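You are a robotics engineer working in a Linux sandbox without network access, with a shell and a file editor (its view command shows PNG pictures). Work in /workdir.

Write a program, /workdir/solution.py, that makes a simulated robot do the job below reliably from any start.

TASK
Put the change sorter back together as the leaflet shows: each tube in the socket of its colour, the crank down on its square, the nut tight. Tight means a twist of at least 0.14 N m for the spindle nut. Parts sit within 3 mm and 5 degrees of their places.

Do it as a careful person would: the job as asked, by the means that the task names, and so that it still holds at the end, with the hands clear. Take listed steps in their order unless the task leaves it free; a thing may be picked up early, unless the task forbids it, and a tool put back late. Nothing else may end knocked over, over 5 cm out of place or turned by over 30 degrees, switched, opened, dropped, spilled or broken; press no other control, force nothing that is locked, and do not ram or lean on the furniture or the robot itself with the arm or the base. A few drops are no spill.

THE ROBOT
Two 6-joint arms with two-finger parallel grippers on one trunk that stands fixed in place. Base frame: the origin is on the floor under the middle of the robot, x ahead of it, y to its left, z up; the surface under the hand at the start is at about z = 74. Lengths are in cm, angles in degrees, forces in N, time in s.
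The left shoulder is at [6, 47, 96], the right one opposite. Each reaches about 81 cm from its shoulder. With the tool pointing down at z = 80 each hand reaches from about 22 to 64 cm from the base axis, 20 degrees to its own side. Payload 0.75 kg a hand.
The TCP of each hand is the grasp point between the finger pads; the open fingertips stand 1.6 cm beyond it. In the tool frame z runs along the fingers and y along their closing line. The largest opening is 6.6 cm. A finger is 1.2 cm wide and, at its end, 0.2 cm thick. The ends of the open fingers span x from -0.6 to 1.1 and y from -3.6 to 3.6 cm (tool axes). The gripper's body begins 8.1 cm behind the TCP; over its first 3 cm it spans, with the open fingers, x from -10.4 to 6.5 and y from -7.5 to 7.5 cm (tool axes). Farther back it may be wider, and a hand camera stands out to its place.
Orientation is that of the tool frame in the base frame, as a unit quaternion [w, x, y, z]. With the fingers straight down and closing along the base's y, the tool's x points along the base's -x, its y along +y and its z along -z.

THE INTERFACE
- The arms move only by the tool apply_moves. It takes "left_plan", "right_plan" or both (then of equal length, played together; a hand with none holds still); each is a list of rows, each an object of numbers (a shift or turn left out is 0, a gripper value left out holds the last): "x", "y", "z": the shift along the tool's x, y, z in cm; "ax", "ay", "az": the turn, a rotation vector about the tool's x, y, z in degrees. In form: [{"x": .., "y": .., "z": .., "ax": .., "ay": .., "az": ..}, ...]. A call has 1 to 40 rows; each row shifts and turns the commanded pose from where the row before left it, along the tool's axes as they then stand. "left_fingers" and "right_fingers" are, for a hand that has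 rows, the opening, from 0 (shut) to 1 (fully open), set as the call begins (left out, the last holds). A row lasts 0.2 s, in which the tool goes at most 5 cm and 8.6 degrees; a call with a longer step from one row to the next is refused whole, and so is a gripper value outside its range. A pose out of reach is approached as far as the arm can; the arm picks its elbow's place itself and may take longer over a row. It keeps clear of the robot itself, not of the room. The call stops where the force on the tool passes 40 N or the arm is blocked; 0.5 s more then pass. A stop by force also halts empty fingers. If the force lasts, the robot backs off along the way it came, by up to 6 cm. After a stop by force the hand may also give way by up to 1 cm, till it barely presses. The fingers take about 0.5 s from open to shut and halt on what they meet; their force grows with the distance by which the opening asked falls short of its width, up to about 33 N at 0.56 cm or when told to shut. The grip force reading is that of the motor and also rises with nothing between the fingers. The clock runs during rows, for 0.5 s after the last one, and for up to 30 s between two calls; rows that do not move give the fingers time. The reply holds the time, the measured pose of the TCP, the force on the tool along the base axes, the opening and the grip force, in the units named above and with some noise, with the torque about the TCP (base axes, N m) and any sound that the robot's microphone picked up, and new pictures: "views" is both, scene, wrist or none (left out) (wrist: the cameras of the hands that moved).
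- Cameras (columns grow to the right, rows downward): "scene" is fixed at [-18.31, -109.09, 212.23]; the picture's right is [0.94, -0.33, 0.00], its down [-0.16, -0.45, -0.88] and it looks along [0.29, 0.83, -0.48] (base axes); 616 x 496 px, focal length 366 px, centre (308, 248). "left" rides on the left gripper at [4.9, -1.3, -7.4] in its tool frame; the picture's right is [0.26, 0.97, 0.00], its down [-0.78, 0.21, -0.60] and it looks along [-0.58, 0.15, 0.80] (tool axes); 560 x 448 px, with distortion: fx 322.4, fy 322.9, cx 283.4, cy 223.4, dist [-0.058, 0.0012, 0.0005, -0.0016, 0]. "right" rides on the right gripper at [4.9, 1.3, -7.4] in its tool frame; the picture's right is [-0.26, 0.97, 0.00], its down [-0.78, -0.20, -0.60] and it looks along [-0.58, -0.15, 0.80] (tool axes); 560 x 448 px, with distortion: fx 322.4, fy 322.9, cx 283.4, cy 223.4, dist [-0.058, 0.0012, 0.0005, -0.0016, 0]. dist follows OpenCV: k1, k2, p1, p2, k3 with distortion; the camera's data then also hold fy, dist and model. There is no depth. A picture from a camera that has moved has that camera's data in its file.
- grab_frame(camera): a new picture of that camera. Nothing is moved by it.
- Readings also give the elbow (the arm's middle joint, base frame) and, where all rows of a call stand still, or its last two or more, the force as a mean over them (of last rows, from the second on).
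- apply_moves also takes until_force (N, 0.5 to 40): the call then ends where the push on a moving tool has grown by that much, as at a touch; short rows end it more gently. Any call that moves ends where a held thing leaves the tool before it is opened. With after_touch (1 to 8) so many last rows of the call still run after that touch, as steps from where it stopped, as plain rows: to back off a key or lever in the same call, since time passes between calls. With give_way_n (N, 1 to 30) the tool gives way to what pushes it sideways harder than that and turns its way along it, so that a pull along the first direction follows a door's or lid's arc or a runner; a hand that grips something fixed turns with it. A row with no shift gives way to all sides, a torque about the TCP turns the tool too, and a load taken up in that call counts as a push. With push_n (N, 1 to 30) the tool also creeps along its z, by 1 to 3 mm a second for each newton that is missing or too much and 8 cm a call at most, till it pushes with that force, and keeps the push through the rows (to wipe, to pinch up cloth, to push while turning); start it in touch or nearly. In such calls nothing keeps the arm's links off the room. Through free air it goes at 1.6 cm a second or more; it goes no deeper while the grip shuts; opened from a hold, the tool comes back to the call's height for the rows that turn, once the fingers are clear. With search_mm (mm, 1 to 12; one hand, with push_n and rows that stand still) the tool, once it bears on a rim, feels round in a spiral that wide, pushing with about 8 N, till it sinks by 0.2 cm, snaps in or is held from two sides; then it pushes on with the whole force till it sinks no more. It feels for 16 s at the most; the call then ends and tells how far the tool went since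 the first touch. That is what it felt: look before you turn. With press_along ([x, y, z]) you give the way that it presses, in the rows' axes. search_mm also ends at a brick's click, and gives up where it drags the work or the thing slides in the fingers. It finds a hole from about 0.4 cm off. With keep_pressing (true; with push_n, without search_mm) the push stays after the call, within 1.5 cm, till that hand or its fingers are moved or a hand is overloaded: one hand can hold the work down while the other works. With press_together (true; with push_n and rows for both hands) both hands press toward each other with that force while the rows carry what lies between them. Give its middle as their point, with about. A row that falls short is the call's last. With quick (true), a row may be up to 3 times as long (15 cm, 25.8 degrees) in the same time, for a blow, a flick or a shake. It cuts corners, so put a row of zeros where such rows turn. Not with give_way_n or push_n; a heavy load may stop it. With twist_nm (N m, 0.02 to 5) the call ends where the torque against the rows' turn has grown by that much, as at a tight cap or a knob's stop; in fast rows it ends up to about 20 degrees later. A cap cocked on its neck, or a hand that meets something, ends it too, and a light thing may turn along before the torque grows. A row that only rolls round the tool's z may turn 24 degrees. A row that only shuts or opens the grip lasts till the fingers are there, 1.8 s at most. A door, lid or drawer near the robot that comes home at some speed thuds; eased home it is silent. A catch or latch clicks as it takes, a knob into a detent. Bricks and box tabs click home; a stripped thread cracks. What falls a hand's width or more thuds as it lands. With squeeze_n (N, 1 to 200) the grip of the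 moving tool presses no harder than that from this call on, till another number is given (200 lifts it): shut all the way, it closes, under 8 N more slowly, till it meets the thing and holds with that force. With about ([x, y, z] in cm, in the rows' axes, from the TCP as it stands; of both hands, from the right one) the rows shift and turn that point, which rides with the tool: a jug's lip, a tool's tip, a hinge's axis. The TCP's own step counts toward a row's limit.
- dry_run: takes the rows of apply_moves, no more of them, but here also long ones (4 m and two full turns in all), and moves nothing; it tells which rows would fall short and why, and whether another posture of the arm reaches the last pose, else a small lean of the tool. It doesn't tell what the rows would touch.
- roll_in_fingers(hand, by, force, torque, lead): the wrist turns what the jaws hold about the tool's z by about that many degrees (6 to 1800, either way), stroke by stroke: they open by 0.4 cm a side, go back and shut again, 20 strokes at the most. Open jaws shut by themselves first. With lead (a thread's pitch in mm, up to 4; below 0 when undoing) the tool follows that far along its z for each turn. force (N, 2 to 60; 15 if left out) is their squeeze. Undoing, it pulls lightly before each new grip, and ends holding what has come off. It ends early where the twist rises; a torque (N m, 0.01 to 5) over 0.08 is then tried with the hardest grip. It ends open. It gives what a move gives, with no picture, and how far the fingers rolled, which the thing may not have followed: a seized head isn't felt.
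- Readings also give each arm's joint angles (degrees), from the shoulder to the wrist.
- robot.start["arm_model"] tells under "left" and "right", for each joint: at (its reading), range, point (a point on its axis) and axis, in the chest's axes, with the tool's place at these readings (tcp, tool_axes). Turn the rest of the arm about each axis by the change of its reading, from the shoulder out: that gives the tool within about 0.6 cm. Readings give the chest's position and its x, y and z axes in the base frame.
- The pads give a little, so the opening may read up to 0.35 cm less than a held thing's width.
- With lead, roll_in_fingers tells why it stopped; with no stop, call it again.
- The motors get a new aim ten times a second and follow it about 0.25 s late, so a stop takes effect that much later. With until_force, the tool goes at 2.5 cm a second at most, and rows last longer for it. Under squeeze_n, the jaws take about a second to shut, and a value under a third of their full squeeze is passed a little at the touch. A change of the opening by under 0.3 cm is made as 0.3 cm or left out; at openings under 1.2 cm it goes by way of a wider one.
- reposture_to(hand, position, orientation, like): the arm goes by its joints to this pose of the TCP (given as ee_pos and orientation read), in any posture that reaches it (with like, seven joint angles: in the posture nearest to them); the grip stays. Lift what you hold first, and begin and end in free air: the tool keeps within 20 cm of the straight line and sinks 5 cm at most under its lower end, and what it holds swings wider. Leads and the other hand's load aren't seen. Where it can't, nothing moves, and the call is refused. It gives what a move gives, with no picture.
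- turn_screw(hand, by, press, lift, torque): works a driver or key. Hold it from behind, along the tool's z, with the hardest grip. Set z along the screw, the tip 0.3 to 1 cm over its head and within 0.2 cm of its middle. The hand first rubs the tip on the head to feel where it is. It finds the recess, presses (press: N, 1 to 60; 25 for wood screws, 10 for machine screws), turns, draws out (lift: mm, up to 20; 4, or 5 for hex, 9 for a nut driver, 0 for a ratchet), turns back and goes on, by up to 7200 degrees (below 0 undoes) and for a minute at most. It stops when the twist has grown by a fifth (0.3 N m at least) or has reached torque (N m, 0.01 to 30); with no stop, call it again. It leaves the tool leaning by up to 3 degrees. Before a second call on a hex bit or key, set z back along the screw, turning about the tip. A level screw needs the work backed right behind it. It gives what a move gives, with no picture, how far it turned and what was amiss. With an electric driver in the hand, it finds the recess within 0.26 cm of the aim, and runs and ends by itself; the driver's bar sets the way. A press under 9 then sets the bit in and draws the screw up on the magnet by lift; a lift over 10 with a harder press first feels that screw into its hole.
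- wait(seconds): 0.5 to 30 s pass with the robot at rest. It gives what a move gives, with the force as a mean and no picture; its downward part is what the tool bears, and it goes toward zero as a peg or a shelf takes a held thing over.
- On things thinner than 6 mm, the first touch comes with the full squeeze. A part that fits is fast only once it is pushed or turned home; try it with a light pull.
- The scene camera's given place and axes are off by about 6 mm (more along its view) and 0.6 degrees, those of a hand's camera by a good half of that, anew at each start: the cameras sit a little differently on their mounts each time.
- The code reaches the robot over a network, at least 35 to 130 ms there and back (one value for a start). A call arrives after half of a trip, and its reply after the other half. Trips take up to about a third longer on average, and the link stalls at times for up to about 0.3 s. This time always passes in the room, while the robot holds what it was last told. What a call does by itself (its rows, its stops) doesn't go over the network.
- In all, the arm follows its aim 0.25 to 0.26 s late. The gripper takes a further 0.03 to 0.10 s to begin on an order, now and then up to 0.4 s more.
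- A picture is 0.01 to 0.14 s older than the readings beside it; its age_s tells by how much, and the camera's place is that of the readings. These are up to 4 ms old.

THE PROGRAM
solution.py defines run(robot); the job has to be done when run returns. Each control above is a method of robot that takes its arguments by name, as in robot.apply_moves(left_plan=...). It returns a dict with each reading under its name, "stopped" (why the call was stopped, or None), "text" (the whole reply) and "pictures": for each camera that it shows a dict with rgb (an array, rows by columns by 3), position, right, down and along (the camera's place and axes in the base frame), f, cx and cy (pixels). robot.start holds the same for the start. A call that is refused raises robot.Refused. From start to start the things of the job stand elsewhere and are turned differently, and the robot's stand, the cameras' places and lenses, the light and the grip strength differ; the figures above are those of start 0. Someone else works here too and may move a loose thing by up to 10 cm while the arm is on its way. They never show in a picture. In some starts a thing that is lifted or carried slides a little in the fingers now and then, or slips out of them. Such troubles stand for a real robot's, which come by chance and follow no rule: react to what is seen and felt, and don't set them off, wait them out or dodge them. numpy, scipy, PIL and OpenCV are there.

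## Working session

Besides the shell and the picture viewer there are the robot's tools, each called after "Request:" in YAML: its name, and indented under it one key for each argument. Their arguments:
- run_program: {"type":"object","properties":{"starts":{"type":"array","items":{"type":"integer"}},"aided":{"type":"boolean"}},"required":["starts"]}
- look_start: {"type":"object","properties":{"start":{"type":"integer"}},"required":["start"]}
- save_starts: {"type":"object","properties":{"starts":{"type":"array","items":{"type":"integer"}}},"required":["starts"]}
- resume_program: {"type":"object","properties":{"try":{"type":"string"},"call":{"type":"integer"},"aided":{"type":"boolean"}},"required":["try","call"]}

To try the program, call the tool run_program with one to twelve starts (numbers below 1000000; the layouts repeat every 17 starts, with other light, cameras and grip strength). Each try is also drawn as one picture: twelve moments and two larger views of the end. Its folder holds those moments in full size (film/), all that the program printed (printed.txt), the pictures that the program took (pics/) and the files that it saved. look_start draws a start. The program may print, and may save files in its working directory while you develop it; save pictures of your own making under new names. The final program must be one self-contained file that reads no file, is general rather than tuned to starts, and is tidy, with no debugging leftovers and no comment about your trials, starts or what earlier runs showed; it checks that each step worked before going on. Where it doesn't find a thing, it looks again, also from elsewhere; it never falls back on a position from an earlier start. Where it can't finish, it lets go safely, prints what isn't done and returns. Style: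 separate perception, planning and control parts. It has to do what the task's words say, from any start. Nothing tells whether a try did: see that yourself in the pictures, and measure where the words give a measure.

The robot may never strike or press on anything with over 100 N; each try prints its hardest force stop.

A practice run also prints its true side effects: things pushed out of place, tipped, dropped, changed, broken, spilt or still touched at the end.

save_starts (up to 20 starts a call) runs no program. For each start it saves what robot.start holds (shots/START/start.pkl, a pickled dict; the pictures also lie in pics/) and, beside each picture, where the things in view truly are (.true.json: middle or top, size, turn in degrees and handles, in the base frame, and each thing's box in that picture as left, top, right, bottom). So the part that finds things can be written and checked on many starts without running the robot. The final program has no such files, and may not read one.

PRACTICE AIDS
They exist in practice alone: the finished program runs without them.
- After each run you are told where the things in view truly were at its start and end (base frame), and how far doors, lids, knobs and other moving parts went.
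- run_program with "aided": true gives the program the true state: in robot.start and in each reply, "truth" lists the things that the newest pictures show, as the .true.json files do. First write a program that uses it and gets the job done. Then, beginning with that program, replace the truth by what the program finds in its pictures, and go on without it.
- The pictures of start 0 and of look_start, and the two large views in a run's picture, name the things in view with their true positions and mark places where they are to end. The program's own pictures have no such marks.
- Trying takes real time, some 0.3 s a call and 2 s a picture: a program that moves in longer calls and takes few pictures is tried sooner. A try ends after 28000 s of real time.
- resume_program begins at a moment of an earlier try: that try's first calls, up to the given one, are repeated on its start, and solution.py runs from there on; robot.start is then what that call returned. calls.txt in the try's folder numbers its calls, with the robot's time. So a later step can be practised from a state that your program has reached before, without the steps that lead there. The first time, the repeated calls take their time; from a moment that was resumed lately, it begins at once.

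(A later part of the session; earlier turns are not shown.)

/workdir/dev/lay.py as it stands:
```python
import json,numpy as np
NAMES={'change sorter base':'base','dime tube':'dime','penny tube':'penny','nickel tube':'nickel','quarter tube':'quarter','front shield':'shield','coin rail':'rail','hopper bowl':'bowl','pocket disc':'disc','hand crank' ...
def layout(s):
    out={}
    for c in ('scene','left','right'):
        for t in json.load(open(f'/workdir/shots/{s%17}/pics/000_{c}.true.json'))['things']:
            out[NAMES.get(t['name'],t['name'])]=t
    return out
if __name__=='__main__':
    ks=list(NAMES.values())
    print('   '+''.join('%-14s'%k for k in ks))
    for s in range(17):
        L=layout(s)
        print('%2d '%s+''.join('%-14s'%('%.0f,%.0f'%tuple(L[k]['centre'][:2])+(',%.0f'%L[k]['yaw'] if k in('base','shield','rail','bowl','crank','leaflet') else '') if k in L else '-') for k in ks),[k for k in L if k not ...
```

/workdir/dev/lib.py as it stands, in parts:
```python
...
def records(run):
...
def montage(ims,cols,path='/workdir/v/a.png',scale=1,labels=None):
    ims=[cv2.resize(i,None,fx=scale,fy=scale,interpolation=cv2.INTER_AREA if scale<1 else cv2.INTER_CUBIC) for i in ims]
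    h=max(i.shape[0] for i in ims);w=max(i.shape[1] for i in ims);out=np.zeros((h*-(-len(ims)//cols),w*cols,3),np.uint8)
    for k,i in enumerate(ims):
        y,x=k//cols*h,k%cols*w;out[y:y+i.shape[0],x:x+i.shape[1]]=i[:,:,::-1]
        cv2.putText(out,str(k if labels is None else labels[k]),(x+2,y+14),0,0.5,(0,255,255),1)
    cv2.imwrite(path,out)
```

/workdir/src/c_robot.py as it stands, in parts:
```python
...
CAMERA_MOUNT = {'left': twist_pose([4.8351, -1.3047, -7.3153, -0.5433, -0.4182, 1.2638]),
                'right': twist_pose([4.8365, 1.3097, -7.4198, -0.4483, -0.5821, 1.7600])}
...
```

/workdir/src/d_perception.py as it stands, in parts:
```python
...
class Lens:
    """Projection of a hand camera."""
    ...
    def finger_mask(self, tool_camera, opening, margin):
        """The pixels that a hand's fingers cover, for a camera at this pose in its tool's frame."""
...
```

```bash
cd /workdir && cat dev/lib.py dev/rec.py dev/e8.py dev/trk.py dev/f2.py dev/k1.py dev/t_plan.py && python3 dev/lay.py
```

```text
"""dev: loads the src modules into one namespace"""
import os;os.environ['OMP_NUM_THREADS']=os.environ['OPENBLAS_NUM_THREADS']='1'
import glob,sys,time,pickle
sys.path.insert(0,'/workdir/dev')
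for _f in sorted(glob.glob('/workdir/src/*.py')): exec(compile(open(_f).read(),_f,'exec'))
np.set_printoptions(precision=2,suppress=True,linewidth=200)
TRUE={'change sorter base':'base','front shield':'shield','coin rail':'rail','hopper bowl':'bowl','pocket disc':'disc','hand crank':'crank','spindle nut':'nut','shield stand':'stand'}
def true_poses(things):
    out={}
    for t in things:
        n=TRUE.get(t['name'],t['name']);T=shift(*t['centre'][:2],t['foot_top_z'][0])@turn('z',t['yaw'])
        out[n]=T@{'bowl':shift(y=0.45),'crank':shift(x=-0.88)}.get(n,shift())
    if 'shield' in out and 'stand' not in out: out['stand']=out['shield']@shift(z=-.4)
    return out
def layout(s):
    import json
    return true_poses([t for c in ('scene','left','right') for t in json.load(open(f'/workdir/shots/{s%17}/pics/000_{c}.true.json'))['things']])
def records(run):
    d=run if os.path.isdir(str(run)) else glob.glob('/workdir/runs/%s*'%run)[0]
    out=[]
    with open(d+'/rec.pkl','rb') as f:
        while True:
            try: x=pickle.load(f)
            except (EOFError,pickle.UnpicklingError): break
            if x[0]!='note' and x[2].get('pictures'):
                for v in x[2]['pictures'].values(): v['rgb']=cv2.imdecode(v['rgb'],1)
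            out.append(x)
    return out
def montage(ims,cols,path='/workdir/v/a.png',scale=1,labels=None):
    ims=[cv2.resize(i,None,fx=scale,fy=scale,interpolation=cv2.INTER_AREA if scale<1 else cv2.INTER_CUBIC) for i in ims]
    h=max(i.shape[0] for i in ims);w=max(i.shape[1] for i in ims);out=np.zeros((h*-(-len(ims)//cols),w*cols,3),np.uint8)
    for k,i in enumerate(ims):
        y,x=k//cols*h,k%cols*w;out[y:y+i.shape[0],x:x+i.shape[1]]=i[:,:,::-1]
        cv2.putText(out,str(k if labels is None else labels[k]),(x+2,y+14),0,0.5,(0,255,255),1)
    cv2.imwrite(path,out)

# ---- dev only: recorder
import pickle as _pk, time as _tm
class Rec:
    def __init__(s,robot):
        s._r=robot;s.Refused=robot.Refused;s.start=robot.start;s.n=0;s.f=open('rec.pkl','wb');s.t0=_tm.time();s._put('start',{},robot.start)
    def _put(s,name,kw,r):
        r=dict(r)
        if r.get('pictures'): r['pictures']={k:{**v,'rgb':cv2.imencode('.png',v['rgb'],[cv2.IMWRITE_PNG_COMPRESSION,1])[1]} for k,v in r['pictures'].items()}
        _pk.dump((name,kw,r,_tm.time()-s.t0),s.f);s.f.flush()
    def note(s,tag,x): _pk.dump(('note',tag,x,_tm.time()-s.t0),s.f);s.f.flush()
    def __getattr__(s,name):
        def call(**kw):
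            s.n+=1;r=getattr(s._r,name)(**kw);s._put(name,kw,r);return r
        return call
def run(robot):
    robot=Rec(robot);rng=np.random.default_rng(int(robot.start['left_ee_pos'][0]*100))
    arms={h:Arm(robot,h) for h in HANDS};lens={h:Lens(robot.start['pictures'][h]) for h in HANDS}
    blanket=Shape(5,Box((20,95),(-70,70),(0,19.5),GLASS),Box((68,100),(-70,70),(0,28),GLASS))
    def obst(h): return Obstacles(74,[(blanket,shift(z=74))],arm_balls(OTHER_HAND[h],arms[OTHER_HAND[h]].joints,hand_balls(6.6)[::5]))
    def go(h,q,**kw):
        a=arms[h];r=plan_route(h,a.joints,q,hand_balls(6.6),obst(h))
        if r is None: return False
        path=np.vstack([joint_line(h,x,y,4.4,7.6) for x,y in zip([a.joints]+r,r)]);a.follow(path,**kw);robot.note('move',(h,a.aim,a.command,a.heading,a.joints,a.bias.copy()));return True
    for h in HANDS: arms[h].take_over()
    go('right',resting_joints('right'))
    pts=np.array([(x,y,76.) for x in np.arange(24,82,4) for y in np.arange(-52,58,4)]);seen=np.zeros(len(pts))
    for h in HANDS:
        for k in range(5):
            w=0.3**seen*(pts[:,1]*SIDE[h]>-8)+1e-9;o=(6.6,5.2)[k%2]
            for q in plan_view(h,arms[h].joints,lens[h],pts,w,SURVEY_VIEW,obst(h),rng):
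                if go(h,q,pause=2,views='wrist',**{h+'_fingers':o/6.6}): break
            C=tool_pose(h,q)@CAMERA_MOUNT[h];loc=transform(inverse(C),pts);d=np.linalg.norm(loc,axis=1)
            seen+=lens[h].sees(loc,lens[h].finger_mask(CAMERA_MOUNT[h],o,12),15)*np.minimum(45/d,1)**2*((C[2,3]-76)/d>0.66)
        if h=='left': go(h,resting_joints(h))
    print('unseen',(seen<0.3).mean().round(2),'real s',round(_tm.time()-robot.t0),'cpu',round(_tm.process_time(),1),'t0',round(robot.t0%10000))
import numpy as np, cv2
from scipy.spatial.transform import Rotation as Rot
def T_(R=None,p=None):
    T=np.eye(4)
    if R is not None: T[:3,:3]=R
    if p is not None: T[:3,3]=p
    return T
def inv(T): return T_(T[:3,:3].T,-T[:3,:3].T@T[:3,3])
def app(T,X): return X@T[:3,:3].T+T[:3,3]
def expT(d): return T_(cv2.Rodrigues(np.asarray(d[3:],float))[0],d[:3])
def logT(T): return np.r_[T[:3,3],Rot.from_matrix(T[:3,:3]).as_rotvec()]
def unit(v): return v/np.maximum(np.linalg.norm(v,axis=-1,keepdims=True),1e-9)
class Shape:
    def __init__(s,step=0.3):
        s.step=step;s.boxes=[];s.rings=[];s.E=[];s.sides=[]
    def edge(s,P,T,N1,N2,b,col,tag=0):
        n=len(P);s.E.append(np.c_[P,np.broadcast_to(T,(n,3)),np.broadcast_to(N1,(n,3)),np.broadcast_to(N2,(n,3)),np.full(n,b),np.full(n,col),np.full(n,tag)])
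    def frac(s,L,end=0.1):
        n=max(1,int(L/s.step+0.637));return (np.arange(n)+0.5)/n
    def box(s,x,y,z,col,b=0.0,solid=True):
        lim=np.sort(np.array([x,y,z],float),axis=1);I=np.eye(3)
        if solid: s.boxes.append(np.r_[lim[:,0],lim[:,1],b])
        for a in range(3):
            u,v=(a+1)%3,(a+2)%3;L=lim[a,1]-lim[a,0];t=s.frac(L)
            if L<0.35: continue
            for i in (0,1):
                for j in (0,1):
                    P=np.zeros((len(t),3));P[:,a]=lim[a,0]+b+t*(L-2*b);P[:,u]=lim[u,i];P[:,v]=lim[v,j]
                    s.edge(P,I[a],I[u]*(2*i-1),I[v]*(2*j-1),b,col)
    def circle(s,c,r,z,up,out,col,b=0.0):
        n=max(14,int(2*np.pi*r/s.step+0.637));a=(np.arange(n)+0.5)/n*2*np.pi
        d=np.c_[np.cos(a),np.sin(a),np.zeros(n)]
        s.edge(np.r_[c,z]+r*d,np.cross([0,0,1],d),[0,0,up],d*out,b,col)
    def ring(s,c,ri,ro,z,col,b=0.0):
        s.rings.append(np.r_[c,z,ri,ro,b]);t=s.frac(z[1]-z[0])
        for zz,up in zip(z,(-1,1)):
            s.circle(c,ro,zz,up,1,col,b)
            if ri>0: s.circle(c,ri,zz,up,-1,col,0)
        s.sides.append(np.c_[np.tile(c,(len(t),1)),z[0]+b+t*(z[1]-z[0]-2*b),np.full(len(t),ro),np.full(len(t),col)])
    def done(s):
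        s.E=np.vstack(s.E);s.boxes=np.array(s.boxes).reshape(-1,7);s.rings=np.array(s.rings).reshape(-1,7)
        s.sides=np.vstack(s.sides) if s.sides else np.zeros((0,5))
        return s
    def contour(s,eye):
        E=s.E;P,T,N1,N2,b=E[:,:3],E[:,3:6],E[:,6:9],E[:,9:12],E[:,12:13]
        v=unit(eye-P);f1=(N1*v).sum(1);f2=(N2*v).sum(1);sil=(f1>0)!=(f2>0);vis=(f1>0)|(f2>0)
        m=unit(N1+N2);d=unit(np.cross(T,v));d*=np.sign((d*m).sum(1))[:,None]
        Q=P-b*(N1+N2)+b*np.where(sil[:,None],d,m);col=E[:,13]
        out=[(Q,T,d,sil,vis,col,m,b[:,0])]
        if len(s.sides):
            S=s.sides;w=eye[:2]-S[:,:2];D=np.linalg.norm(w,axis=1);ok=D>S[:,3]*1.2;al=np.arccos(np.clip(S[:,3]/np.maximum(D,1e-6),0,1));a0=np.arctan2(w[:,1],w[:,0])
            for sg in (1,-1):
                d=np.c_[np.cos(a0+sg*al),np.sin(a0+sg*al),np.zeros(len(S))]
                out.append((S[:,:3]+d*S[:,3:4],np.tile([0,0,1.],(len(S),1)),d,np.ones(len(S),bool),ok,S[:,4],d,np.zeros(len(S))))
        return [np.concatenate(x) for x in zip(*out)]
    def hidden(s,P,eye,shrink=0.0):
        D=eye-P;D=np.where(np.abs(D)<1e-9,1e-9,D);hid=np.zeros(len(P),bool)
        for B in s.boxes:
            e=0.3*B[6]+shrink
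            a=(B[:3]+e-P)/D;b=(B[3:6]-e-P)/D
            hid|=np.maximum(np.minimum(a,b).max(1),0)<np.minimum(np.maximum(a,b).min(1),1)
        A=(D[:,:2]**2).sum(1)
        for cx,cy,z0,z1,ri,ro,bv in s.rings:
            e=0.3*bv+shrink
            o=P[:,:2]-[cx,cy];B=(o*D[:,:2]).sum(1);C=(o*o).sum(1);disc=B*B-A*(C-(ro-shrink)**2);q=np.sqrt(np.maximum(disc,0))
            a=(z0+e-P[:,2])/D[:,2];b=(z1-e-P[:,2])/D[:,2]
            t0=np.maximum(np.maximum(np.minimum(a,b),(-B-q)/A),0);t1=np.minimum(np.minimum(np.maximum(a,b),(-B+q)/A),1)
            far=np.maximum(A*t0*t0+2*B*t0,A*t1*t1+2*B*t1)+C
            hid|=(disc>0)&(t0<t1)&(far>(ri+shrink)**2)
        return hid
class Pic:
    def __init__(s,p):
        R=np.c_[p['right'],p['down'],p['along']];u,_,vt=np.linalg.svd(R);s.read=T_(u@vt,p['position'])
        s.f=np.array([p['f'],p.get('fy',p['f'])]);s.c=np.array([p['cx'],p['cy']]);s.d=np.array(p.get('dist',np.zeros(5)),float)
        s.rgb=p['rgb'];s.h,s.w=s.rgb.shape[:2]
        s.img=cv2.GaussianBlur(s.rgb.astype(np.float32),(0,0),0.6);s.mask=np.zeros((s.h,s.w),bool)
    def project(s,X):
        z=np.maximum(X[:,2:3],0.3);n=X[:,:2]/z;x,y=n.T;r=np.minimum(x*x+y*y,2.5);k1,k2,p1,p2,k3=s.d
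        g=1+r*(k1+r*(k2+r*k3))
        return np.c_[x*g+2*p1*x*y+p2*(r+2*x*x),y*g+p1*(r+2*y*y)+2*p2*x*y]*s.f+s.c
    def rays(s,uv):
        K=np.array([[s.f[0],0,s.c[0]],[0,s.f[1],s.c[1]],[0,0,1]])
        n=cv2.undistortPoints(np.asarray(uv,float).reshape(-1,1,2),K,s.d).reshape(-1,2);return np.c_[n,np.ones(len(n))]
    def sample(s,im,uv): return cv2.remap(im,uv[...,0].astype(np.float32),uv[...,1].astype(np.float32),cv2.INTER_LINEAR,borderMode=cv2.BORDER_REPLICATE)
def visible(shape,pic,T,others=()):
    """T: camera from part."""
    eye=inv(T)[:3,3];Q,Tn,d,sil,vis,col,m,b=shape.contour(eye)
    X=app(T,Q);uv=pic.project(X)
    vis=vis&(X[:,2]>2)&(uv>3).all(1)&(uv<[pic.w-4,pic.h-4]).all(1)
    i=np.flatnonzero(vis);i=i[~pic.mask[uv[i,1].astype(int),uv[i,0].astype(int)]]
    i=i[~shape.hidden(Q[i]+(0.04+0.3*b[i,None])*m[i],eye)]
    for sh,To in others:
        i=i[~sh.hidden(app(inv(To),X[i]),inv(To)[:3,3],0.02)]
    t=pic.project(app(T,Q[i]+0.01*Tn[i]))-uv[i];fore=np.linalg.norm(t,axis=1)/0.01*X[i,2]/pic.f[0]
    t=unit(t);n=np.c_[-t[:,1],t[:,0]]
    n*=np.sign(((pic.project(app(T,Q[i]+0.01*d[i]))-uv[i])*n).sum(1))[:,None]
    k=fore>0.25
    return dict(i=i[k],Q=Q[i[k]],uv=uv[i[k]],n=n[k],sil=sil[i[k]],col=col[i[k]].astype(int),b=b[i[k]])
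def profiles(pic,V,R):
    s=np.arange(-R-1,R+1.01,0.5);n=V['n'];t=np.c_[-n[:,1],n[:,0]]
    uv=V['uv'][:,None]+s[None,:,None]*n[:,None]
    C=sum(pic.sample(pic.img,uv+k*t[:,None]) for k in (-1.2,0,1.2))/3
    G=np.linalg.norm(C[:,2:]-C[:,:-2],axis=2)[:,1:-1];lvl=C.mean(2)[:,2:-2]
    peak=np.zeros(G.shape,bool);peak[:,1:-1]=(G[:,1:-1]>=G[:,:-2])&(G[:,1:-1]>G[:,2:])
    off=np.zeros(G.shape);off[:,1:-1]=0.25*(G[:,:-2]-G[:,2:])/np.minimum(G[:,:-2]-2*G[:,1:-1]+G[:,2:],-1e-6)
    S=s[2:-2]+np.clip(off,-0.3,0.3)
    g=G/(2.5+0.05*lvl);W=np.where(peak,g*g/(g*g+2.0),0)
    return S,W
def jac(pic,T,Q,n):
    """d(normal offset)/d(right perturbation of T)"""
    X=app(T,Q);uv=pic.project(X)
    g=np.stack([((pic.project(X+1e-3*T[:3,k])-uv)*n).sum(1)/1e-3 for k in range(3)],1)
    return np.c_[g,np.cross(Q,g)]
def fit(shape,pic,T,info=None,T0=None,ranges=(12,6,3),others=()):
    T0=T if T0 is None else T0;info=np.eye(6)*1e-3 if info is None else info
    for R in ranges:
        V=visible(shape,pic,T,others)
        if len(V['i'])<8: return T,None
        S,W=profiles(pic,V,R);J=jac(pic,T,V['Q'],V['n']);w0=np.where(V['sil'],1,0.4)
        e0=logT(inv(T0)@T);d=np.zeros(6);rows=np.arange(len(J))
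        for sg in R*np.array([0.6,0.45,0.33,0.25,0.2]):
            sg=max(sg,0.6)
            for _ in range(2):
                r=S-(J@d)[:,None];sc=W/(1+(r/sg)**2);k=sc.argmax(1);r=r[rows,k]
                w=w0*W[rows,k]/(1+(r/sg)**2)**2/max(1,sg*sg)
                H=(J*w[:,None]).T@J;d=d+np.linalg.solve(H+info,(J*w[:,None]).T@r-info@(e0+d))
        T=T@expT(d)
    V.update(r=r,w=w,H=H,meas=V['uv']+V['n']*S[rows,k][:,None],score=(w0*W[rows,k]/(1+r*r)).sum()/w0.sum())
    return T,V
def draw(pic,items,scale=2,crop=None):
    im=cv2.resize(pic.rgb[:,:,::-1],None,fx=scale,fy=scale,interpolation=cv2.INTER_CUBIC);im=(255*(im/255.)**0.7).astype(np.uint8);U=[]
    for k,(sh,T) in enumerate(items):
        V=visible(sh,pic,T,[x for j,x in enumerate(items) if j!=k]);U.append(V['uv'])
        for p,sl in zip(V['uv'],V['sil']): cv2.circle(im,tuple(np.round(((p+0.5)*scale-0.5)*16).astype(int)),12,(0,255,255) if sl else (255,0,255),-1,cv2.LINE_AA,4)
    if crop:
        U=np.vstack(U);c=((U.min(0)+U.max(0))/2*scale).astype(int);x0=np.clip(c[0]-crop//2,0,im.shape[1]-crop);y0=np.clip(c[1]-crop//2,0,im.shape[0]-crop);im=im[y0:y0+crop,x0:x0+crop]
    return im
import sys;sys.path.insert(0,'dev')
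from ml import *;from exlib import *;from trk import *
from scipy.optimize import least_squares
from scipy.sparse import lil_matrix
L=load(6)
NOM={'left':expT([4.8351,-1.3047,-7.3153,-0.5433,-0.4182,1.2638]),'right':expT([4.8365,1.3097,-7.4198,-0.4483,-0.5821,1.76])}
G=[]
for s in range(17):
    d=pickle.load(open(f'shots/{s}/start.pkl','rb'))
    for h in NOM: G.append((h,[(Pic(d['pictures'][h]),d[h+'_gripper_width'])]))
G.append(('left',[(Pic(L[i][2]['pictures']['left']),w) for i,w in zip(range(5),(6.6,5.28,3.96,2.64,1.32))]))
G.append(('right',[(Pic(L[8+i][2]['pictures']['right']),w) for i,w in zip(range(5),(6.6,5.28,3.96,2.64,1.32))]))
g0=np.array([0.7,0.08,1.6,1.8,2.3, -0.23,1.6,-2.8,0.55,0.])
def pts(g,w):
    A=np.array([g[0],g[1],g[2]]);B=np.array([g[3],g[4],-3.5]);C=np.array([g[0],g[9],g[2]]);D=np.array([g[5],g[9],g[6]]);E=np.array([g[7],g[8],-4.5])
    P=[];T=[];O=[]
    for a,b,t,o in ((A,B,np.linspace(0.03,0.65,16),[1,1,0]),(C,D,np.linspace(0.2,0.8,6),[0,-1,0.2]),(D,E,np.linspace(0.04,0.8,16),[0,-1,0])):
        P.append(a+t[:,None]*(b-a));T.append(np.tile(unit(b-a),(len(t),1)));O.append(np.tile(o,(len(t),1)))
    P,T,O=map(np.vstack,(P,T,O));P=P+[0,w/2,0];m=[1,-1,1]
    return np.vstack([P,P*m]),np.vstack([T,T*m]),np.vstack([O,O*m])
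def measure(pic,T,g,w,R):
    P,Tn,O=pts(g,w);uv=pic.project(app(T,P));t=unit(pic.project(app(T,P+0.01*Tn))-uv);n=np.c_[-t[:,1],t[:,0]]
    n*=np.sign(((pic.project(app(T,P+0.01*O))-uv)*n).sum(1))[:,None]
    s=np.arange(-R,R+.01,0.5);C=pic.sample(pic.img,uv[:,None]+s[None,:,None]*n[:,None]).mean(2)
    Gd=C[:,2:]-C[:,:-2];k=Gd[:,1:-1].argmax(1)+1;r=np.arange(len(k));a,b,c=Gd[r,k-1],Gd[r,k],Gd[r,k+1]
    off=s[k+1]+np.clip(0.25*(a-c)/np.minimum(a-2*b+c,-1e-6),-.3,.3);ok=(b>12)&(uv>4).all(1)&(uv<[555,443]).all(1)
    return uv+n*off[:,None],n,ok
g=g0.copy();X=np.zeros((len(G),6));PR=np.array([.25,.25,.25,.006,.006,.006])
for R in (30,12,4,3):
    M=[[measure(p,inv(expT(X[i])@NOM[h]) if 0 else inv(NOM[h]@expT(X[i])),g,w,R) for p,w in ps] for i,(h,ps) in enumerate(G)]
    def res(i,x,g):
        h,ps=G[i];T=inv(NOM[h]@expT(x))
        return np.concatenate([((p.project(app(T,pts(g,w)[0]))-m)*n).sum(1)*ok/0.4 for (p,w),(m,n,ok) in zip(ps,M[i])]+[x/PR])
    sizes=[len(res(i,X[i],g)) for i in range(len(G))];S=lil_matrix((sum(sizes),10+6*len(G)));o=0
    for i,n in enumerate(sizes): S[o:o+n,:10]=1;S[o:o+n,10+6*i:16+6*i]=1;o+=n
    r=least_squares(lambda x:np.concatenate([res(i,x[10+6*i:16+6*i],x[:10]) for i in range(len(G))]),np.r_[g,X.ravel()],jac_sparsity=S,loss='cauchy',f_scale=max(2,R/3),x_scale='jac',max_nfev=25)
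    g=r.x[:10];X=r.x[10:].reshape(-1,6);print(R,np.round(g,3).tolist(),np.median(np.abs(r.fun[r.fun!=0]))*0.4)
np.set_printoptions(precision=3)
for k,h in enumerate(NOM): print(h,X[k::2].mean(0),X[k::2].std(0))
print(X[-2:],X[16:18])
pickle.dump((g,X),open('dev/fing.pkl','wb'))
import sys;sys.path.insert(0,'dev')
from ml import *;from exlib import *;from ba import *;from bmodel import *
from scipy.optimize import least_squares
L=load(4);pics=getpics(L);D,Ts,_=pickle.load(open('dev/base_fit2.pkl','rb'))
W=T_(rz(-173),[40.4,-5.1,74])
def frames(h,q):
    R0=rz(q[0]);R1=R0@ry(q[1]);e=SH[h]+R1@[5.955,0,30];R2=R1@ry(q[2]);w=e+R2@[0,0,30];R3=R2@rz(q[3]);R4=R3@ry(q[4]);R5=R4@rz(q[5])
    ax=[R0[:,2],R1[:,1],R2[:,1],R3[:,2],R4[:,1],R5[:,2]];pt=[SH[h],SH[h],e,w,w,w]
    ms=[(0.8,1,SH[h]+R1@[2,0,21]),(0.32,2,e+R2@[0,0,10]),(0.41,3,e+R2@[0,0,25]),(0.12,4,w+R4@[0,0,4]),(0.7,5,w+R5@[-1.5,0,9])]
    tq=np.array([sum(np.cross((c-pt[j])/100,[0,0,-9.81*m])@ax[j] for m,k,c in ms if k>=j) for j in range(6)])
    return T_(R5,w+L3*R5[:,2]),tq
np.set_printoptions(precision=2,suppress=True,linewidth=200)
for h in ('left','right'):
    ids=[i for i,l in enumerate(L) if l[1]==h]
    Mr=np.mean([logT(inv(T_(qR(L[i][3][h+'_orientation']),L[i][3][h+'_ee_pos']))@pics[i].read) for i in ids],0);Mr=expT(Mr)
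    tool=[pics[i].read@inv(Mr) for i in ids];Q=[ik(h,t[:3,3],t[:3,:3]) for t in tool];true=[W@inv(Ts[i]) for i in ids]
    print(h,'joint diff',np.abs([jq(h,L[i][3][h+'_joint angles'])-q for i,q in zip(ids,Q)]).max(0))
    E=np.array([np.r_[t[:3,3]-pics[i].read[:3,3],np.degrees(logT(t@inv(pics[i].read))[3:])] for i,t in zip(ids,true)]);print('raw',E.mean(0),E.std(0))
    def res(x,mode):
        o=[]
        for q,t in zip(Q,true):
            tq=frames(h,q)[1];qq=q+x[:6]
            if mode>0: qq=qq+x[15:21]*tq
            if mode>1: qq=qq+x[21:27]*np.tanh(tq/0.05)
            Tc=frames(h,qq)[0]@Mr@expT(x[6:12]);tt=T_(None,[x[12],x[13],0])@W@T_(rz(x[14]))@inv(W)@t
            d=logT(inv(Tc)@tt);c=inv(Tc)@tt;pb=(inv(t)@W)[:3,3];o.append(np.r_[(app(c,pb)-pb)/0.1,np.degrees(d[3:])/0.2])
        return np.r_[np.concatenate(o),x[:6]/3,x[6:9]/.2,x[9:12]/.006,x[12:14]/.05,x[14]/.3,x[15:21]/[1,1,1,3,3,3],x[21:27]/1]
    for mode in (0,1,2):
        r=least_squares(res,np.zeros(27),args=(mode,));R=r.fun[:6*len(ids)].reshape(-1,6)*[.1,.1,.1,.2,.2,.2];x=r.x
        print(mode,'rms',R.std(0),'off',x[:6],'mnt',x[6:9],np.degrees(x[9:12]),'base',x[12:15],'cmp',x[15:21],'play',x[21:27])
    for q,rr in zip(Q,R): print(q.round(0),frames(h,q)[1],rr)
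from lib import *
for s in range(17):
    W=layout(s);W.pop('leaflet',None);line='%2d '%s;t0=time.time()
    for n,seat in SEATS.items():
        ob=Obstacles(74,[(PARTS[k].shape,T) for k,T in W.items() if k!=n])
        tg=equivalents(W[seat.host]@seat.pose,seat.turns)
        p=plan_transfer(PARTS[n],W[n],tg,seat.travel+HOVER+.5,ob)
        if p.hand is None: line+='| %-17s'%(n[:3]+' NONE');W[n]=tg[0];continue
        tl=180-lean_of(p.grasp.pose);tl*=-np.sign(p.grasp.pose[2,0]) if tl>1 else 1
        line+='| %-17s'%('%s %s%3.0f x%.0f %.1f'%(n[:3],p.hand[0],tl,p.grasp.pose[0,3] if n in('rail','shield') else 0,p.cost));W[n]=p.target
    print(line,'%.0fs'%(time.time()-t0),flush=True)
   base          dime          penny         nickel        quarter       shield        rail          bowl          disc          crank         nut           leaflet       
 0 37,13,97      38,54         38,27         30,29         66,27         57,43,-85     39,41,-86     56,-4,-29     47,-20        33,-29,143    38,-10        77,-5,-94      []
 1 54,-0,-6      38,35         47,42         51,20         34,3          69,21,-74     36,16,-180    53,-22,-163   52,-45        32,-18,-24    41,-15        -              []
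 2 40,-5,-173    31,28         49,8          21,17         38,10         53,23,-108    40,32,92      49,-25,-86    34,-40        27,-22,-13    58,-40        -              ['shield stand']
 3 52,6,-96      39,19         34,28         29,38         33,4          59,30,-99     47,34,89      49,-18,-143   55,-35        31,16,111     36,-23        -              []
 4 46,1,-173     36,36         30,-3         36,31         34,15         59,29,-61     44,26,80      52,-24,-51    46,-44        32,-25,-116   57,-41        -              ['shield stand']
 5 47,-5,-90     42,8          33,-7         30,0          45,42         46,19,-110    36,17,-83     57,-27,56     59,-46        31,-22,55     42,-31        -              ['shield stand']
 6 57,0,-90      43,-10        50,38         80,31         44,8          62,25,-102    46,24,-47     57,-21,-86    48,-40        42,-30,169    39,-5         -              ['shield stand']
 7 46,2,-86      30,31         51,30         32,22         51,44         62,27,-64     42,25,-94     42,-21,121    60,-34        37,-37,-76    29,-6         -              []
 8 57,-4,-112    42,19         50,37         33,23         61,26         68,18,-95     37,2,-72      59,-38,150    38,-36        35,-17,97     40,-26        -              []
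 9 49,2,-45      62,19         31,13         28,18         29,6          55,28,-90     43,25,126     53,-21,-103   52,-46        40,-25,-86    50,-32        -              ['shield stand']
10 50,-0,-86     36,6          41,-16        37,11         36,23         54,21,-84     45,22,84      53,-21,-76    56,-36        40,-37,79     33,-12        -              ['shield stand']
11 54,3,-105     38,28         36,4          40,21         43,33         72,24,-110    50,25,-93     52,-24,-8     58,-43        36,-14,17     48,-36        -              []
12 55,12,-112    34,40         36,26         35,31         38,15         66,37,-115    46,40,-115    51,-15,-81    50,-30        39,-12,101    45,-4         -              []
13 45,5,-84      49,19         38,32         33,33         59,6          57,30,-103    47,32,-98     52,-20,89     37,-37        30,17,102     41,-15        -              ['shield stand']
14 55,-3,-95     53,44         36,40         39,9          32,13         63,18,-97     46,25,-69     47,-24,-38    60,-41        43,-43,-43    38,-7         -              []
15 51,4,-86      29,33         30,28         34,43         52,32         61,33,-80     44,30,-87     61,-15,75     40,-15        30,3,-89      38,-36        -              ['shield stand']
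16 52,4,173      60,21         53,22         35,18         31,11         51,35,-108    40,38,-83     55,-14,-102   61,-36        36,-21,-51    48,-30        -              ['shield stand']
```

View /workdir/start0/pics/000_scene.png

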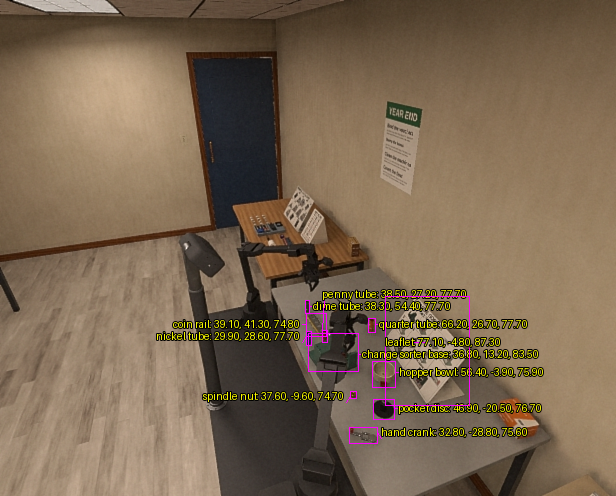

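```bash
cd /workdir && cat > dev/v1.py <<'E'
from lib import *
R=records(sys.argv[1]);ims=[]
for x in R:
    if x[0]=='apply_moves' and x[2].get('pictures'):
        for h,p in x[2]['pictures'].items(): ims.append(p['rgb'])
montage(ims,4,scale=0.7)
E
python3 dev/v1.py 013_start19; ls runs; ls runs/013_start19; cat dev/ba.py dev/exlib.py | head -120
```

```text
002_start0
003_start0
004_start2
005_start7
006_start8
007_start1
007_start3
008_start1
008_start3
009_start7
010_start7
012_start17
012_start18
013_start19
013_start20
013_start21
013_start22
013_start23
013_start24
013_start25
013_start26
014_start27
014_start28
014_start29
014_start30
014_start31
014_start32
014_start33
014_start34
calls.txt
film
film.png
pics
printed.txt
rec.pkl
solution.py
from trk import *
from scipy.ndimage import binary_opening
def darkmask(pic):
    g=pic.img.max(2);sat=g-pic.img.min(2);m=((g<75)&(sat<12)).astype(np.uint8)
    m=cv2.morphologyEx(m,cv2.MORPH_OPEN,np.ones((7,7),np.uint8))
    return m
def ba(make,dims,free,pics,Ts,iters=4,R=(5,3),prior=0.3,fix=None):
    for it in range(iters):
        sh=make(**dims);shp={k:make(**{**dims,k:dims[k]+1e-4}) for k in free}
        Hs=np.zeros((len(free),)*2);gs=np.zeros(len(free));keep=[];sc=[]
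        for j,pic in enumerate(pics):
            Ts[j],V=fit(sh,pic,Ts[j],ranges=R,info=np.diag([1,1,1,100,100,100.])*0.3)
            if V is None: continue
            sc.append(V['score'])
            T=Ts[j];eye=inv(T)[:3,3];Q=sh.contour(eye)[0][V['i']];uv=pic.project(app(T,Q));r=((V['meas']-uv)*V['n']).sum(1)
            Jd=np.stack([((pic.project(app(T,shp[k].contour(eye)[0][V['i']]))-uv)*V['n']).sum(1)/1e-4 for k in free],1);Jd[np.abs(Jd)>300]=0
            Jp=jac(pic,T,Q,V['n']);w=V['w'][:,None];A=(Jp*w).T@Jp+np.diag([1,1,1,100,100,100.])*0.03;B=(Jp*w).T@Jd
            Hs+=(Jd*w).T@Jd-B.T@np.linalg.solve(A,B);gs+=(Jd*w).T@r-B.T@np.linalg.solve(A,(Jp*w).T@r)
        C=np.linalg.inv(Hs+np.eye(len(free))/prior**2);d=C@gs
        for k,x in zip(free,d): dims[k]+=x
        print(it,'score',np.mean(sc).round(3),'max step',np.abs(d).max().round(3))
    print(', '.join('%s=%.3f'%(k,dims[k]) for k in free));print('sd',np.sqrt(np.diag(C)).round(3));print(np.round(sc,2))
    return dims
NOM={'left':expT([4.8351,-1.3047,-7.3153,-0.5433,-0.4182,1.2638]),'right':expT([4.8365,1.3097,-7.4198,-0.4483,-0.5821,1.76])}
BLADE=np.array([(.74,0,1.63),(-.26,0,1.6),(.74,.14,1.63),(-.26,.14,1.6),(1.8,.5,-3.5),(1.77,2.47,-3.5),(-2.65,.64,-5),(-2.3,2.5,-4),(1,.66,-5.8),(-2,.7,-6.5)])
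KNUCKLE=np.array([(x,y,z) for x,z in ((1.8,-3.5),(2.6,-4.35),(2.65,-5.1),(1.9,-5.9),(1.9,-7),(0,-5),(0,-7)) for y in (.55,2.5)])
def fmask(pic,mount,w,grow=9):
    m=np.zeros((pic.h,pic.w),np.uint8)
    for P in (BLADE,KNUCKLE):
        for sg in (1,-1):
            uv=pic.project(app(inv(mount),(P+[0,w/2,0])*[1,sg,1]));cv2.fillConvexPoly(m,cv2.convexHull(uv.astype(np.int32)),1)
    return cv2.dilate(m,np.ones((2*grow+1,)*2,np.uint8))>0
def getpics(L,grow=12):
    out=[]
    for l in L:
        p=Pic(l[2]['pictures'][l[1]]);p.mask=fmask(p,NOM[l[1]],l[3][l[1]+'_gripper_width'],grow);out.append(p)
    return out
import numpy as np, cv2, pickle, os, sys, time
from scipy.spatial.transform import Rotation as Rot
np.set_printoptions(precision=2,suppress=True,linewidth=200)
def qR(q): return Rot.from_quat([q[1],q[2],q[3],q[0]]).as_matrix()
def Rq(R):
    q=Rot.from_matrix(R).as_quat(); return [q[3],q[0],q[1],q[2]]
def rz(a):
    c,s=np.cos(np.radians(a)),np.sin(np.radians(a)); return np.array([[c,-s,0],[s,c,0],[0,0,1]])
def ry(a):
    c,s=np.cos(np.radians(a)),np.sin(np.radians(a)); return np.array([[c,0,s],[0,1,0],[-s,0,c]])
def rx(a):
    c,s=np.cos(np.radians(a)),np.sin(np.radians(a)); return np.array([[1,0,0],[0,c,-s],[0,s,c]])
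DOWN=np.diag([-1.,1,-1])
CAM={'left':(np.array([4.9,-1.3,-7.4]),np.array([[0.26,0.97,0],[-0.78,0.21,-0.6],[-0.58,0.15,0.8]]).T),
     'right':(np.array([4.9,1.3,-7.4]),np.array([[-0.26,0.97,0],[-0.78,-0.2,-0.6],[-0.58,-0.15,0.8]]).T)}
SH={'left':np.array([6,47,96.]),'right':np.array([6,-47,96.])}
L1=np.hypot(5.955,30);OFF=np.degrees(np.arctan2(5.955,30));L2=30.;L3=19.975
LO=np.array([-175,-104,2,-175,-105,-175.]);HI=np.array([175,70,178,175,126,175.])
def fk(h,q):
    # q: 6 joints, geometric signs
    R=rz(q[0])@ry(q[1]);e=SH[h]+R@[5.955,0,30];R=R@ry(q[2]);w=e+R@[0,0,30]
    R=R@rz(q[3])@ry(q[4])@rz(q[5]);return w+L3*R[:,2],R,e,w
def jq(h,j):
    s=-1 if h=='left' else 1
    return np.array([s*j[0],j[1],j[3],s*j[4],j[5],s*j[6]])
def qj(h,q):
    s=-1 if h=='left' else 1
    return [s*q[0],q[1],0,q[2],s*q[3],q[4],s*q[5]]
def wrap(a): return (a+180)%360-180
def ik(h,p,R,flip=False):
    w=np.array(p)-L3*R[:,2]-SH[h];r=np.hypot(w[0],w[1]);d=np.linalg.norm(w)
    c=(d*d-L1*L1-L2*L2)/(2*L1*L2)
    if abs(c)>=1: return None
    b=np.arccos(c);q1=np.degrees(np.arctan2(w[1],w[0]))
    a=np.arctan2(r,w[2])-np.arctan2(L2*np.sin(b),L1+L2*np.cos(b))
    q2=np.degrees(a)-OFF;q3=np.degrees(b)+OFF
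    M=(rz(q1)@ry(q2+q3)).T@R
    q5=np.degrees(np.arccos(np.clip(M[2,2],-1,1)));q4=np.degrees(np.arctan2(M[1,2],M[0,2]));q6=np.degrees(np.arctan2(M[2,1],-M[2,0]))
    if flip: q4,q5,q6=wrap(q4+180),-q5,wrap(q6+180)
    return np.array([q1,q2,q3,q4,q5,q6])
def margin(h,p,R):
    q=ik(h,p,R)
    if q is None: return -1
    m=np.minimum(q-LO,HI-q);m[2]=min(m[2],q[2]-18);m[4]=min(m[4],q[4]-8)
    return m.min()
class Ex:
    def __init__(s,robot):
        s.r=robot; s.last=robot.start; s.log=[]
        s.cmd={h:(np.array(s.last[h+'_ee_pos']),qR(s.last[h+'_orientation'])) for h in('left','right')}
    def meas(s,h): return np.array(s.last[h+'_ee_pos']),qR(s.last[h+'_orientation'])
    def rows(s,h,path):
        p0,R0=s.cmd[h];out=[]
        for p,R in path:
            out.append(dict(zip(['x','y','z','ax','ay','az'],map(float,[*(R0.T@(p-p0)),*Rot.from_matrix(R0.T@R).as_rotvec(degrees=True)]))));p0,R0=p,R
        return out
    def line(s,h,p,R,step=4,astep=8):
        p0,R0=s.cmd[h]; rv=Rot.from_matrix(R0.T@R).as_rotvec(degrees=True)
        n=int(max(1,np.ceil(np.linalg.norm(p-p0)/step),np.ceil(np.linalg.norm(rv)/astep)))
        return [(p0+(p-p0)*t,R0@Rot.from_rotvec(rv*t,degrees=True).as_matrix()) for t in np.arange(1,n+1)/n]
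    def jline(s,h,p,R):
        q0=ik(h,*s.cmd[h]);q1=ik(h,p,R)
        for n in range(1,200):
            path=[fk(h,q0+(q1-q0)*t)[:2] for t in np.arange(1,n+1)/n]
            rows=s.rows(h,path)
            if all(np.linalg.norm([r['x'],r['y'],r['z']])<4.5 and np.linalg.norm([r['ax'],r['ay'],r['az']])<8 for r in rows): return path
    def go(s,h,p,R=None,f=None,step=4,show=True,joint=False,**kw):
        p=np.array(p,float); R=s.cmd[h][1] if R is None else R
        path=s.jline(h,p,R) if joint else s.line(h,p,R,step)
        if min(margin(h,*x) for x in path)<0: print('UNREACHABLE',h,p);return None
        rows=s.rows(h,path)
        if f is not None: kw[h+'_fingers']=f
        for i in range(0,len(rows),40):
            s.last=s.r.apply_moves(**{h+'_plan':rows[i:i+40]},**kw)
        s.cmd[h]=(p,R); pm,Rm=s.meas(h)
        if show: print(h,'cmd',p,'err',(pm-p),Rot.from_matrix(Rm@R.T).as_rotvec(degrees=True).round(1),'F',s.last[h+'_force'],s.last['stopped'],s.last[h+'_joint angles'])
        return s.last
    def snap(s,h,tag=''):
        r=s.r.grab_frame(camera=h); s.log.append((tag,h,r,s.last)); return r
    def lookpose(s,h,target,dist,az,el,zmin=84,rolls=range(-180,180,10),pref=0):
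        # camera sits at azimuth az / elevation el from the target
        d=np.array([np.cos(np.radians(az))*np.cos(np.radians(el)),np.sin(np.radians(az))*np.cos(np.radians(el)),np.sin(np.radians(el))])
        c,Rc=CAM[h];u,_,vt=np.linalg.svd(Rc);Rc=u@vt
        al=-d;rt=np.cross([0,0,1],al) if el<89.9 else np.array([np.sin(np.radians(az)),-np.cos(np.radians(az)),0]);rt/=np.linalg.norm(rt);B=np.c_[rt,np.cross(al,rt),al]
```

View /workdir/v/a.png

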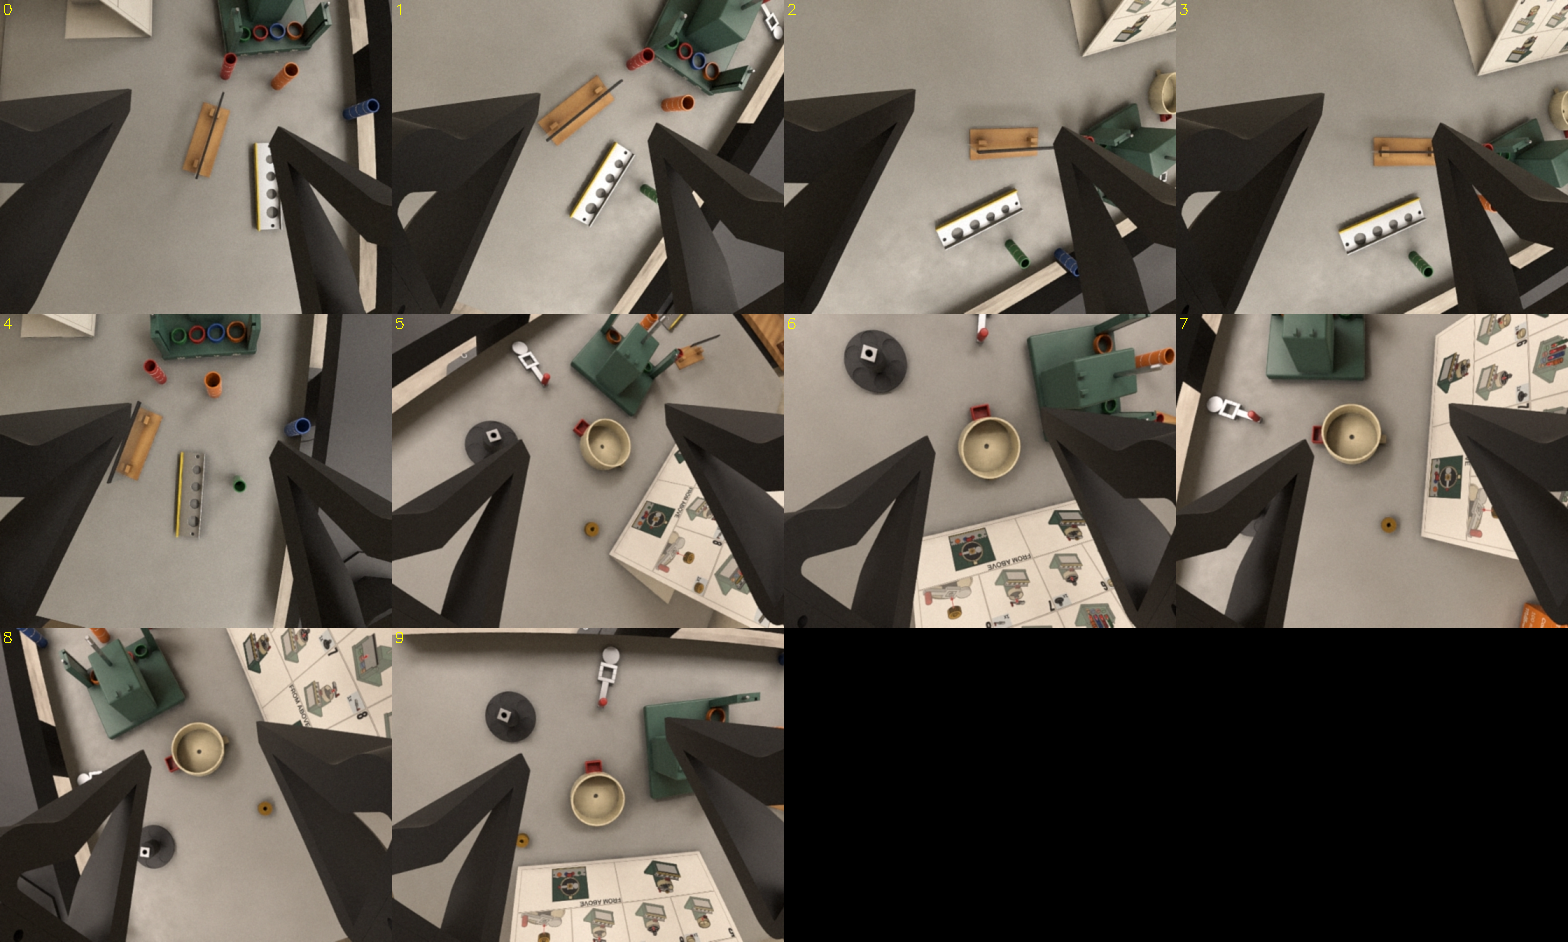

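```bash
cd /workdir && cat > dev/c1.py <<'E'
from lib import *
for d in sorted(glob.glob('/workdir/runs/01[234]_*')):
    R=records(d);s=R[0][2];line=d[-7:]+' chest %s '%s['chest position'];o={'left':[],'right':[]}
    for x in R:
        if x[0] in('start','apply_moves') and x[2].get('pictures'):
            for h,p in x[2]['pictures'].items():
                if h=='scene': continue
                m=Lens(p).finger_mask(CAMERA_MOUNT[h],x[2][h+'_gripper_width'],12)
                c=np.median(p['rgb'][~m][::7],0);o[h].append([c[1],100*c[0]/c[1],100*c[2]/c[1]])
    for h in o:
        a=np.array(o[h]);line+=' | G %s R %3.0f+-%.0f B %3.0f+-%.0f'%(a[:,0].astype(int),a[:,1].mean(),a[:,1].std(),a[:,2].mean(),a[:,2].std())
    print(line)
print([k for k in s]);print({k:v for k,v in s['pictures']['left'].items() if k!='rgb'})
E
python3 dev/c1.py
```

```text
start17 chest [0.0, 0.01, 95.99]  | G [129 128 122 126 125 128 125 124 130] R 102+-1 B  93+-1 | G [146 149 154 146 154 157 151 158 151] R 106+-2 B  90+-3
start18 chest [0.0, 0.01, 95.99]  | G [122 125 106 115 114 119 106 111 112] R 105+-1 B  89+-1 | G [121 141 138 132 140 147 140 137 148] R 107+-1 B  90+-1
start19 chest [0.01, 0.0, 95.98]  | G [136 134 149 148 145 136] R 107+-1 B  90+-1 | G [169 142 153 149 148 149] R 108+-0 B  91+-0
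start20 chest [-0.02, -0.02, 96.0]  | G [114 122 113 125 123 122] R  99+-0 B  94+-1 | G [145 154 152 149 152 143] R 104+-1 B  94+-0
start21 chest [-0.0, -0.02, 96.0]  | G [115 118 123 126 108 109] R 110+-0 B  92+-1 | G [140 142 123 136 120 125] R 102+-0 B  97+-1
start22 chest [-0.0, 0.01, 96.02]  | G [126 119 122 126 125 129] R 112+-1 B  86+-0 | G [121 118 113 115 110 113] R 108+-1 B  86+-0
start23 chest [-0.01, 0.0, 95.99]  | G [137 126 139 152 138 142] R 112+-1 B  87+-1 | G [114 131 135 144 134 137] R 116+-2 B  84+-1
start24 chest [-0.0, -0.0, 96.0]  | G [134 115 126 128 143 124] R 108+-0 B  90+-1 | G [133 154 139 151 141 137] R 109+-0 B  89+-1
start25 chest [-0.02, -0.02, 96.0]  | G [141 129 125 130 123 141] R 102+-0 B  95+-1 | G [117 141 125 128 119 132] R 105+-0 B  91+-1
start26 chest [0.01, -0.0, 96.02]  | G [139 128 156 137 134 131] R 108+-0 B  91+-1 | G [134 138 129 124 143 137] R 108+-0 B  90+-0
start27 chest [0.0, 0.0, 96.01]  | G [148 150 137 156 144 146] R 101+-1 B  94+-0 | G [153 151 163 171 150 160] R  98+-0 B  94+-0
start28 chest [0.01, -0.01, 96.0]  | G [157 166 143 138 154 154] R 105+-1 B  87+-0 | G [153 169 158 167 148 161] R 100+-0 B  89+-0
start29 chest [-0.0, -0.0, 95.99]  | G [138 139 123 133 143 139] R 101+-1 B  95+-0 | G [139 137 144 120 143 135] R 103+-0 B  97+-0
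start30 chest [-0.01, 0.0, 96.01]  | G [157 135 143 156 164 154] R 106+-0 B  89+-0 | G [162 157 178 172 171 164] R 103+-0 B  90+-0
start31 chest [-0.0, 0.01, 96.0]  | G [124 124 140 133 139 125] R 110+-0 B  90+-1 | G [112 131 114 123 111 116] R 110+-0 B  88+-1
start32 chest [-0.01, -0.01, 95.99]  | G [133 123 116 122 121 119] R 109+-0 B  89+-0 | G [139 128 120 119 121 146] R 107+-0 B  90+-0
start33 chest [-0.01, 0.01, 95.99]  | G [174 164 152 154 157 152] R 101+-0 B  94+-0 | G [153 157 162 163 165 155] R  99+-0 B  96+-0
start34 chest [-0.01, 0.01, 96.0]  | G [143 134 138 132 159 139] R 102+-0 B  89+-0 | G [133 142 124 143 140 133] R 106+-0 B  88+-1
['stopped', 'text', 'clock', 'left_ee_pos', 'left_orientation', 'left_force', 'left_wrist_torque', 'left_gripper_width', 'left_gripper_force', 'left_joint angles', 'left_elbow', 'right_ee_pos', 'right_orientation', 'right_force', 'right_wrist_torque', 'right_gripper_width', 'right_gripper_force', 'right_joint angles', 'right_elbow', 'chest position', 'chest axes', 'pictures', 'arm_model']
{'position': array([ 39.41,  38.41, 114.58]), 'right': array([-0.25,  0.97,  0.01]), 'down': array([0.79, 0.2 , 0.58]), 'along': array([ 0.56,  0.16, -0.81]), 'f': 322.4, 'cx': 283.4, 'cy': 223.4, 'fy': 322.9, 'dist': array([-0.06,  0.  ,  0.  , -0.  ,  0.  ]), 'model': 'radial', 'age_s': 0.024}
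```

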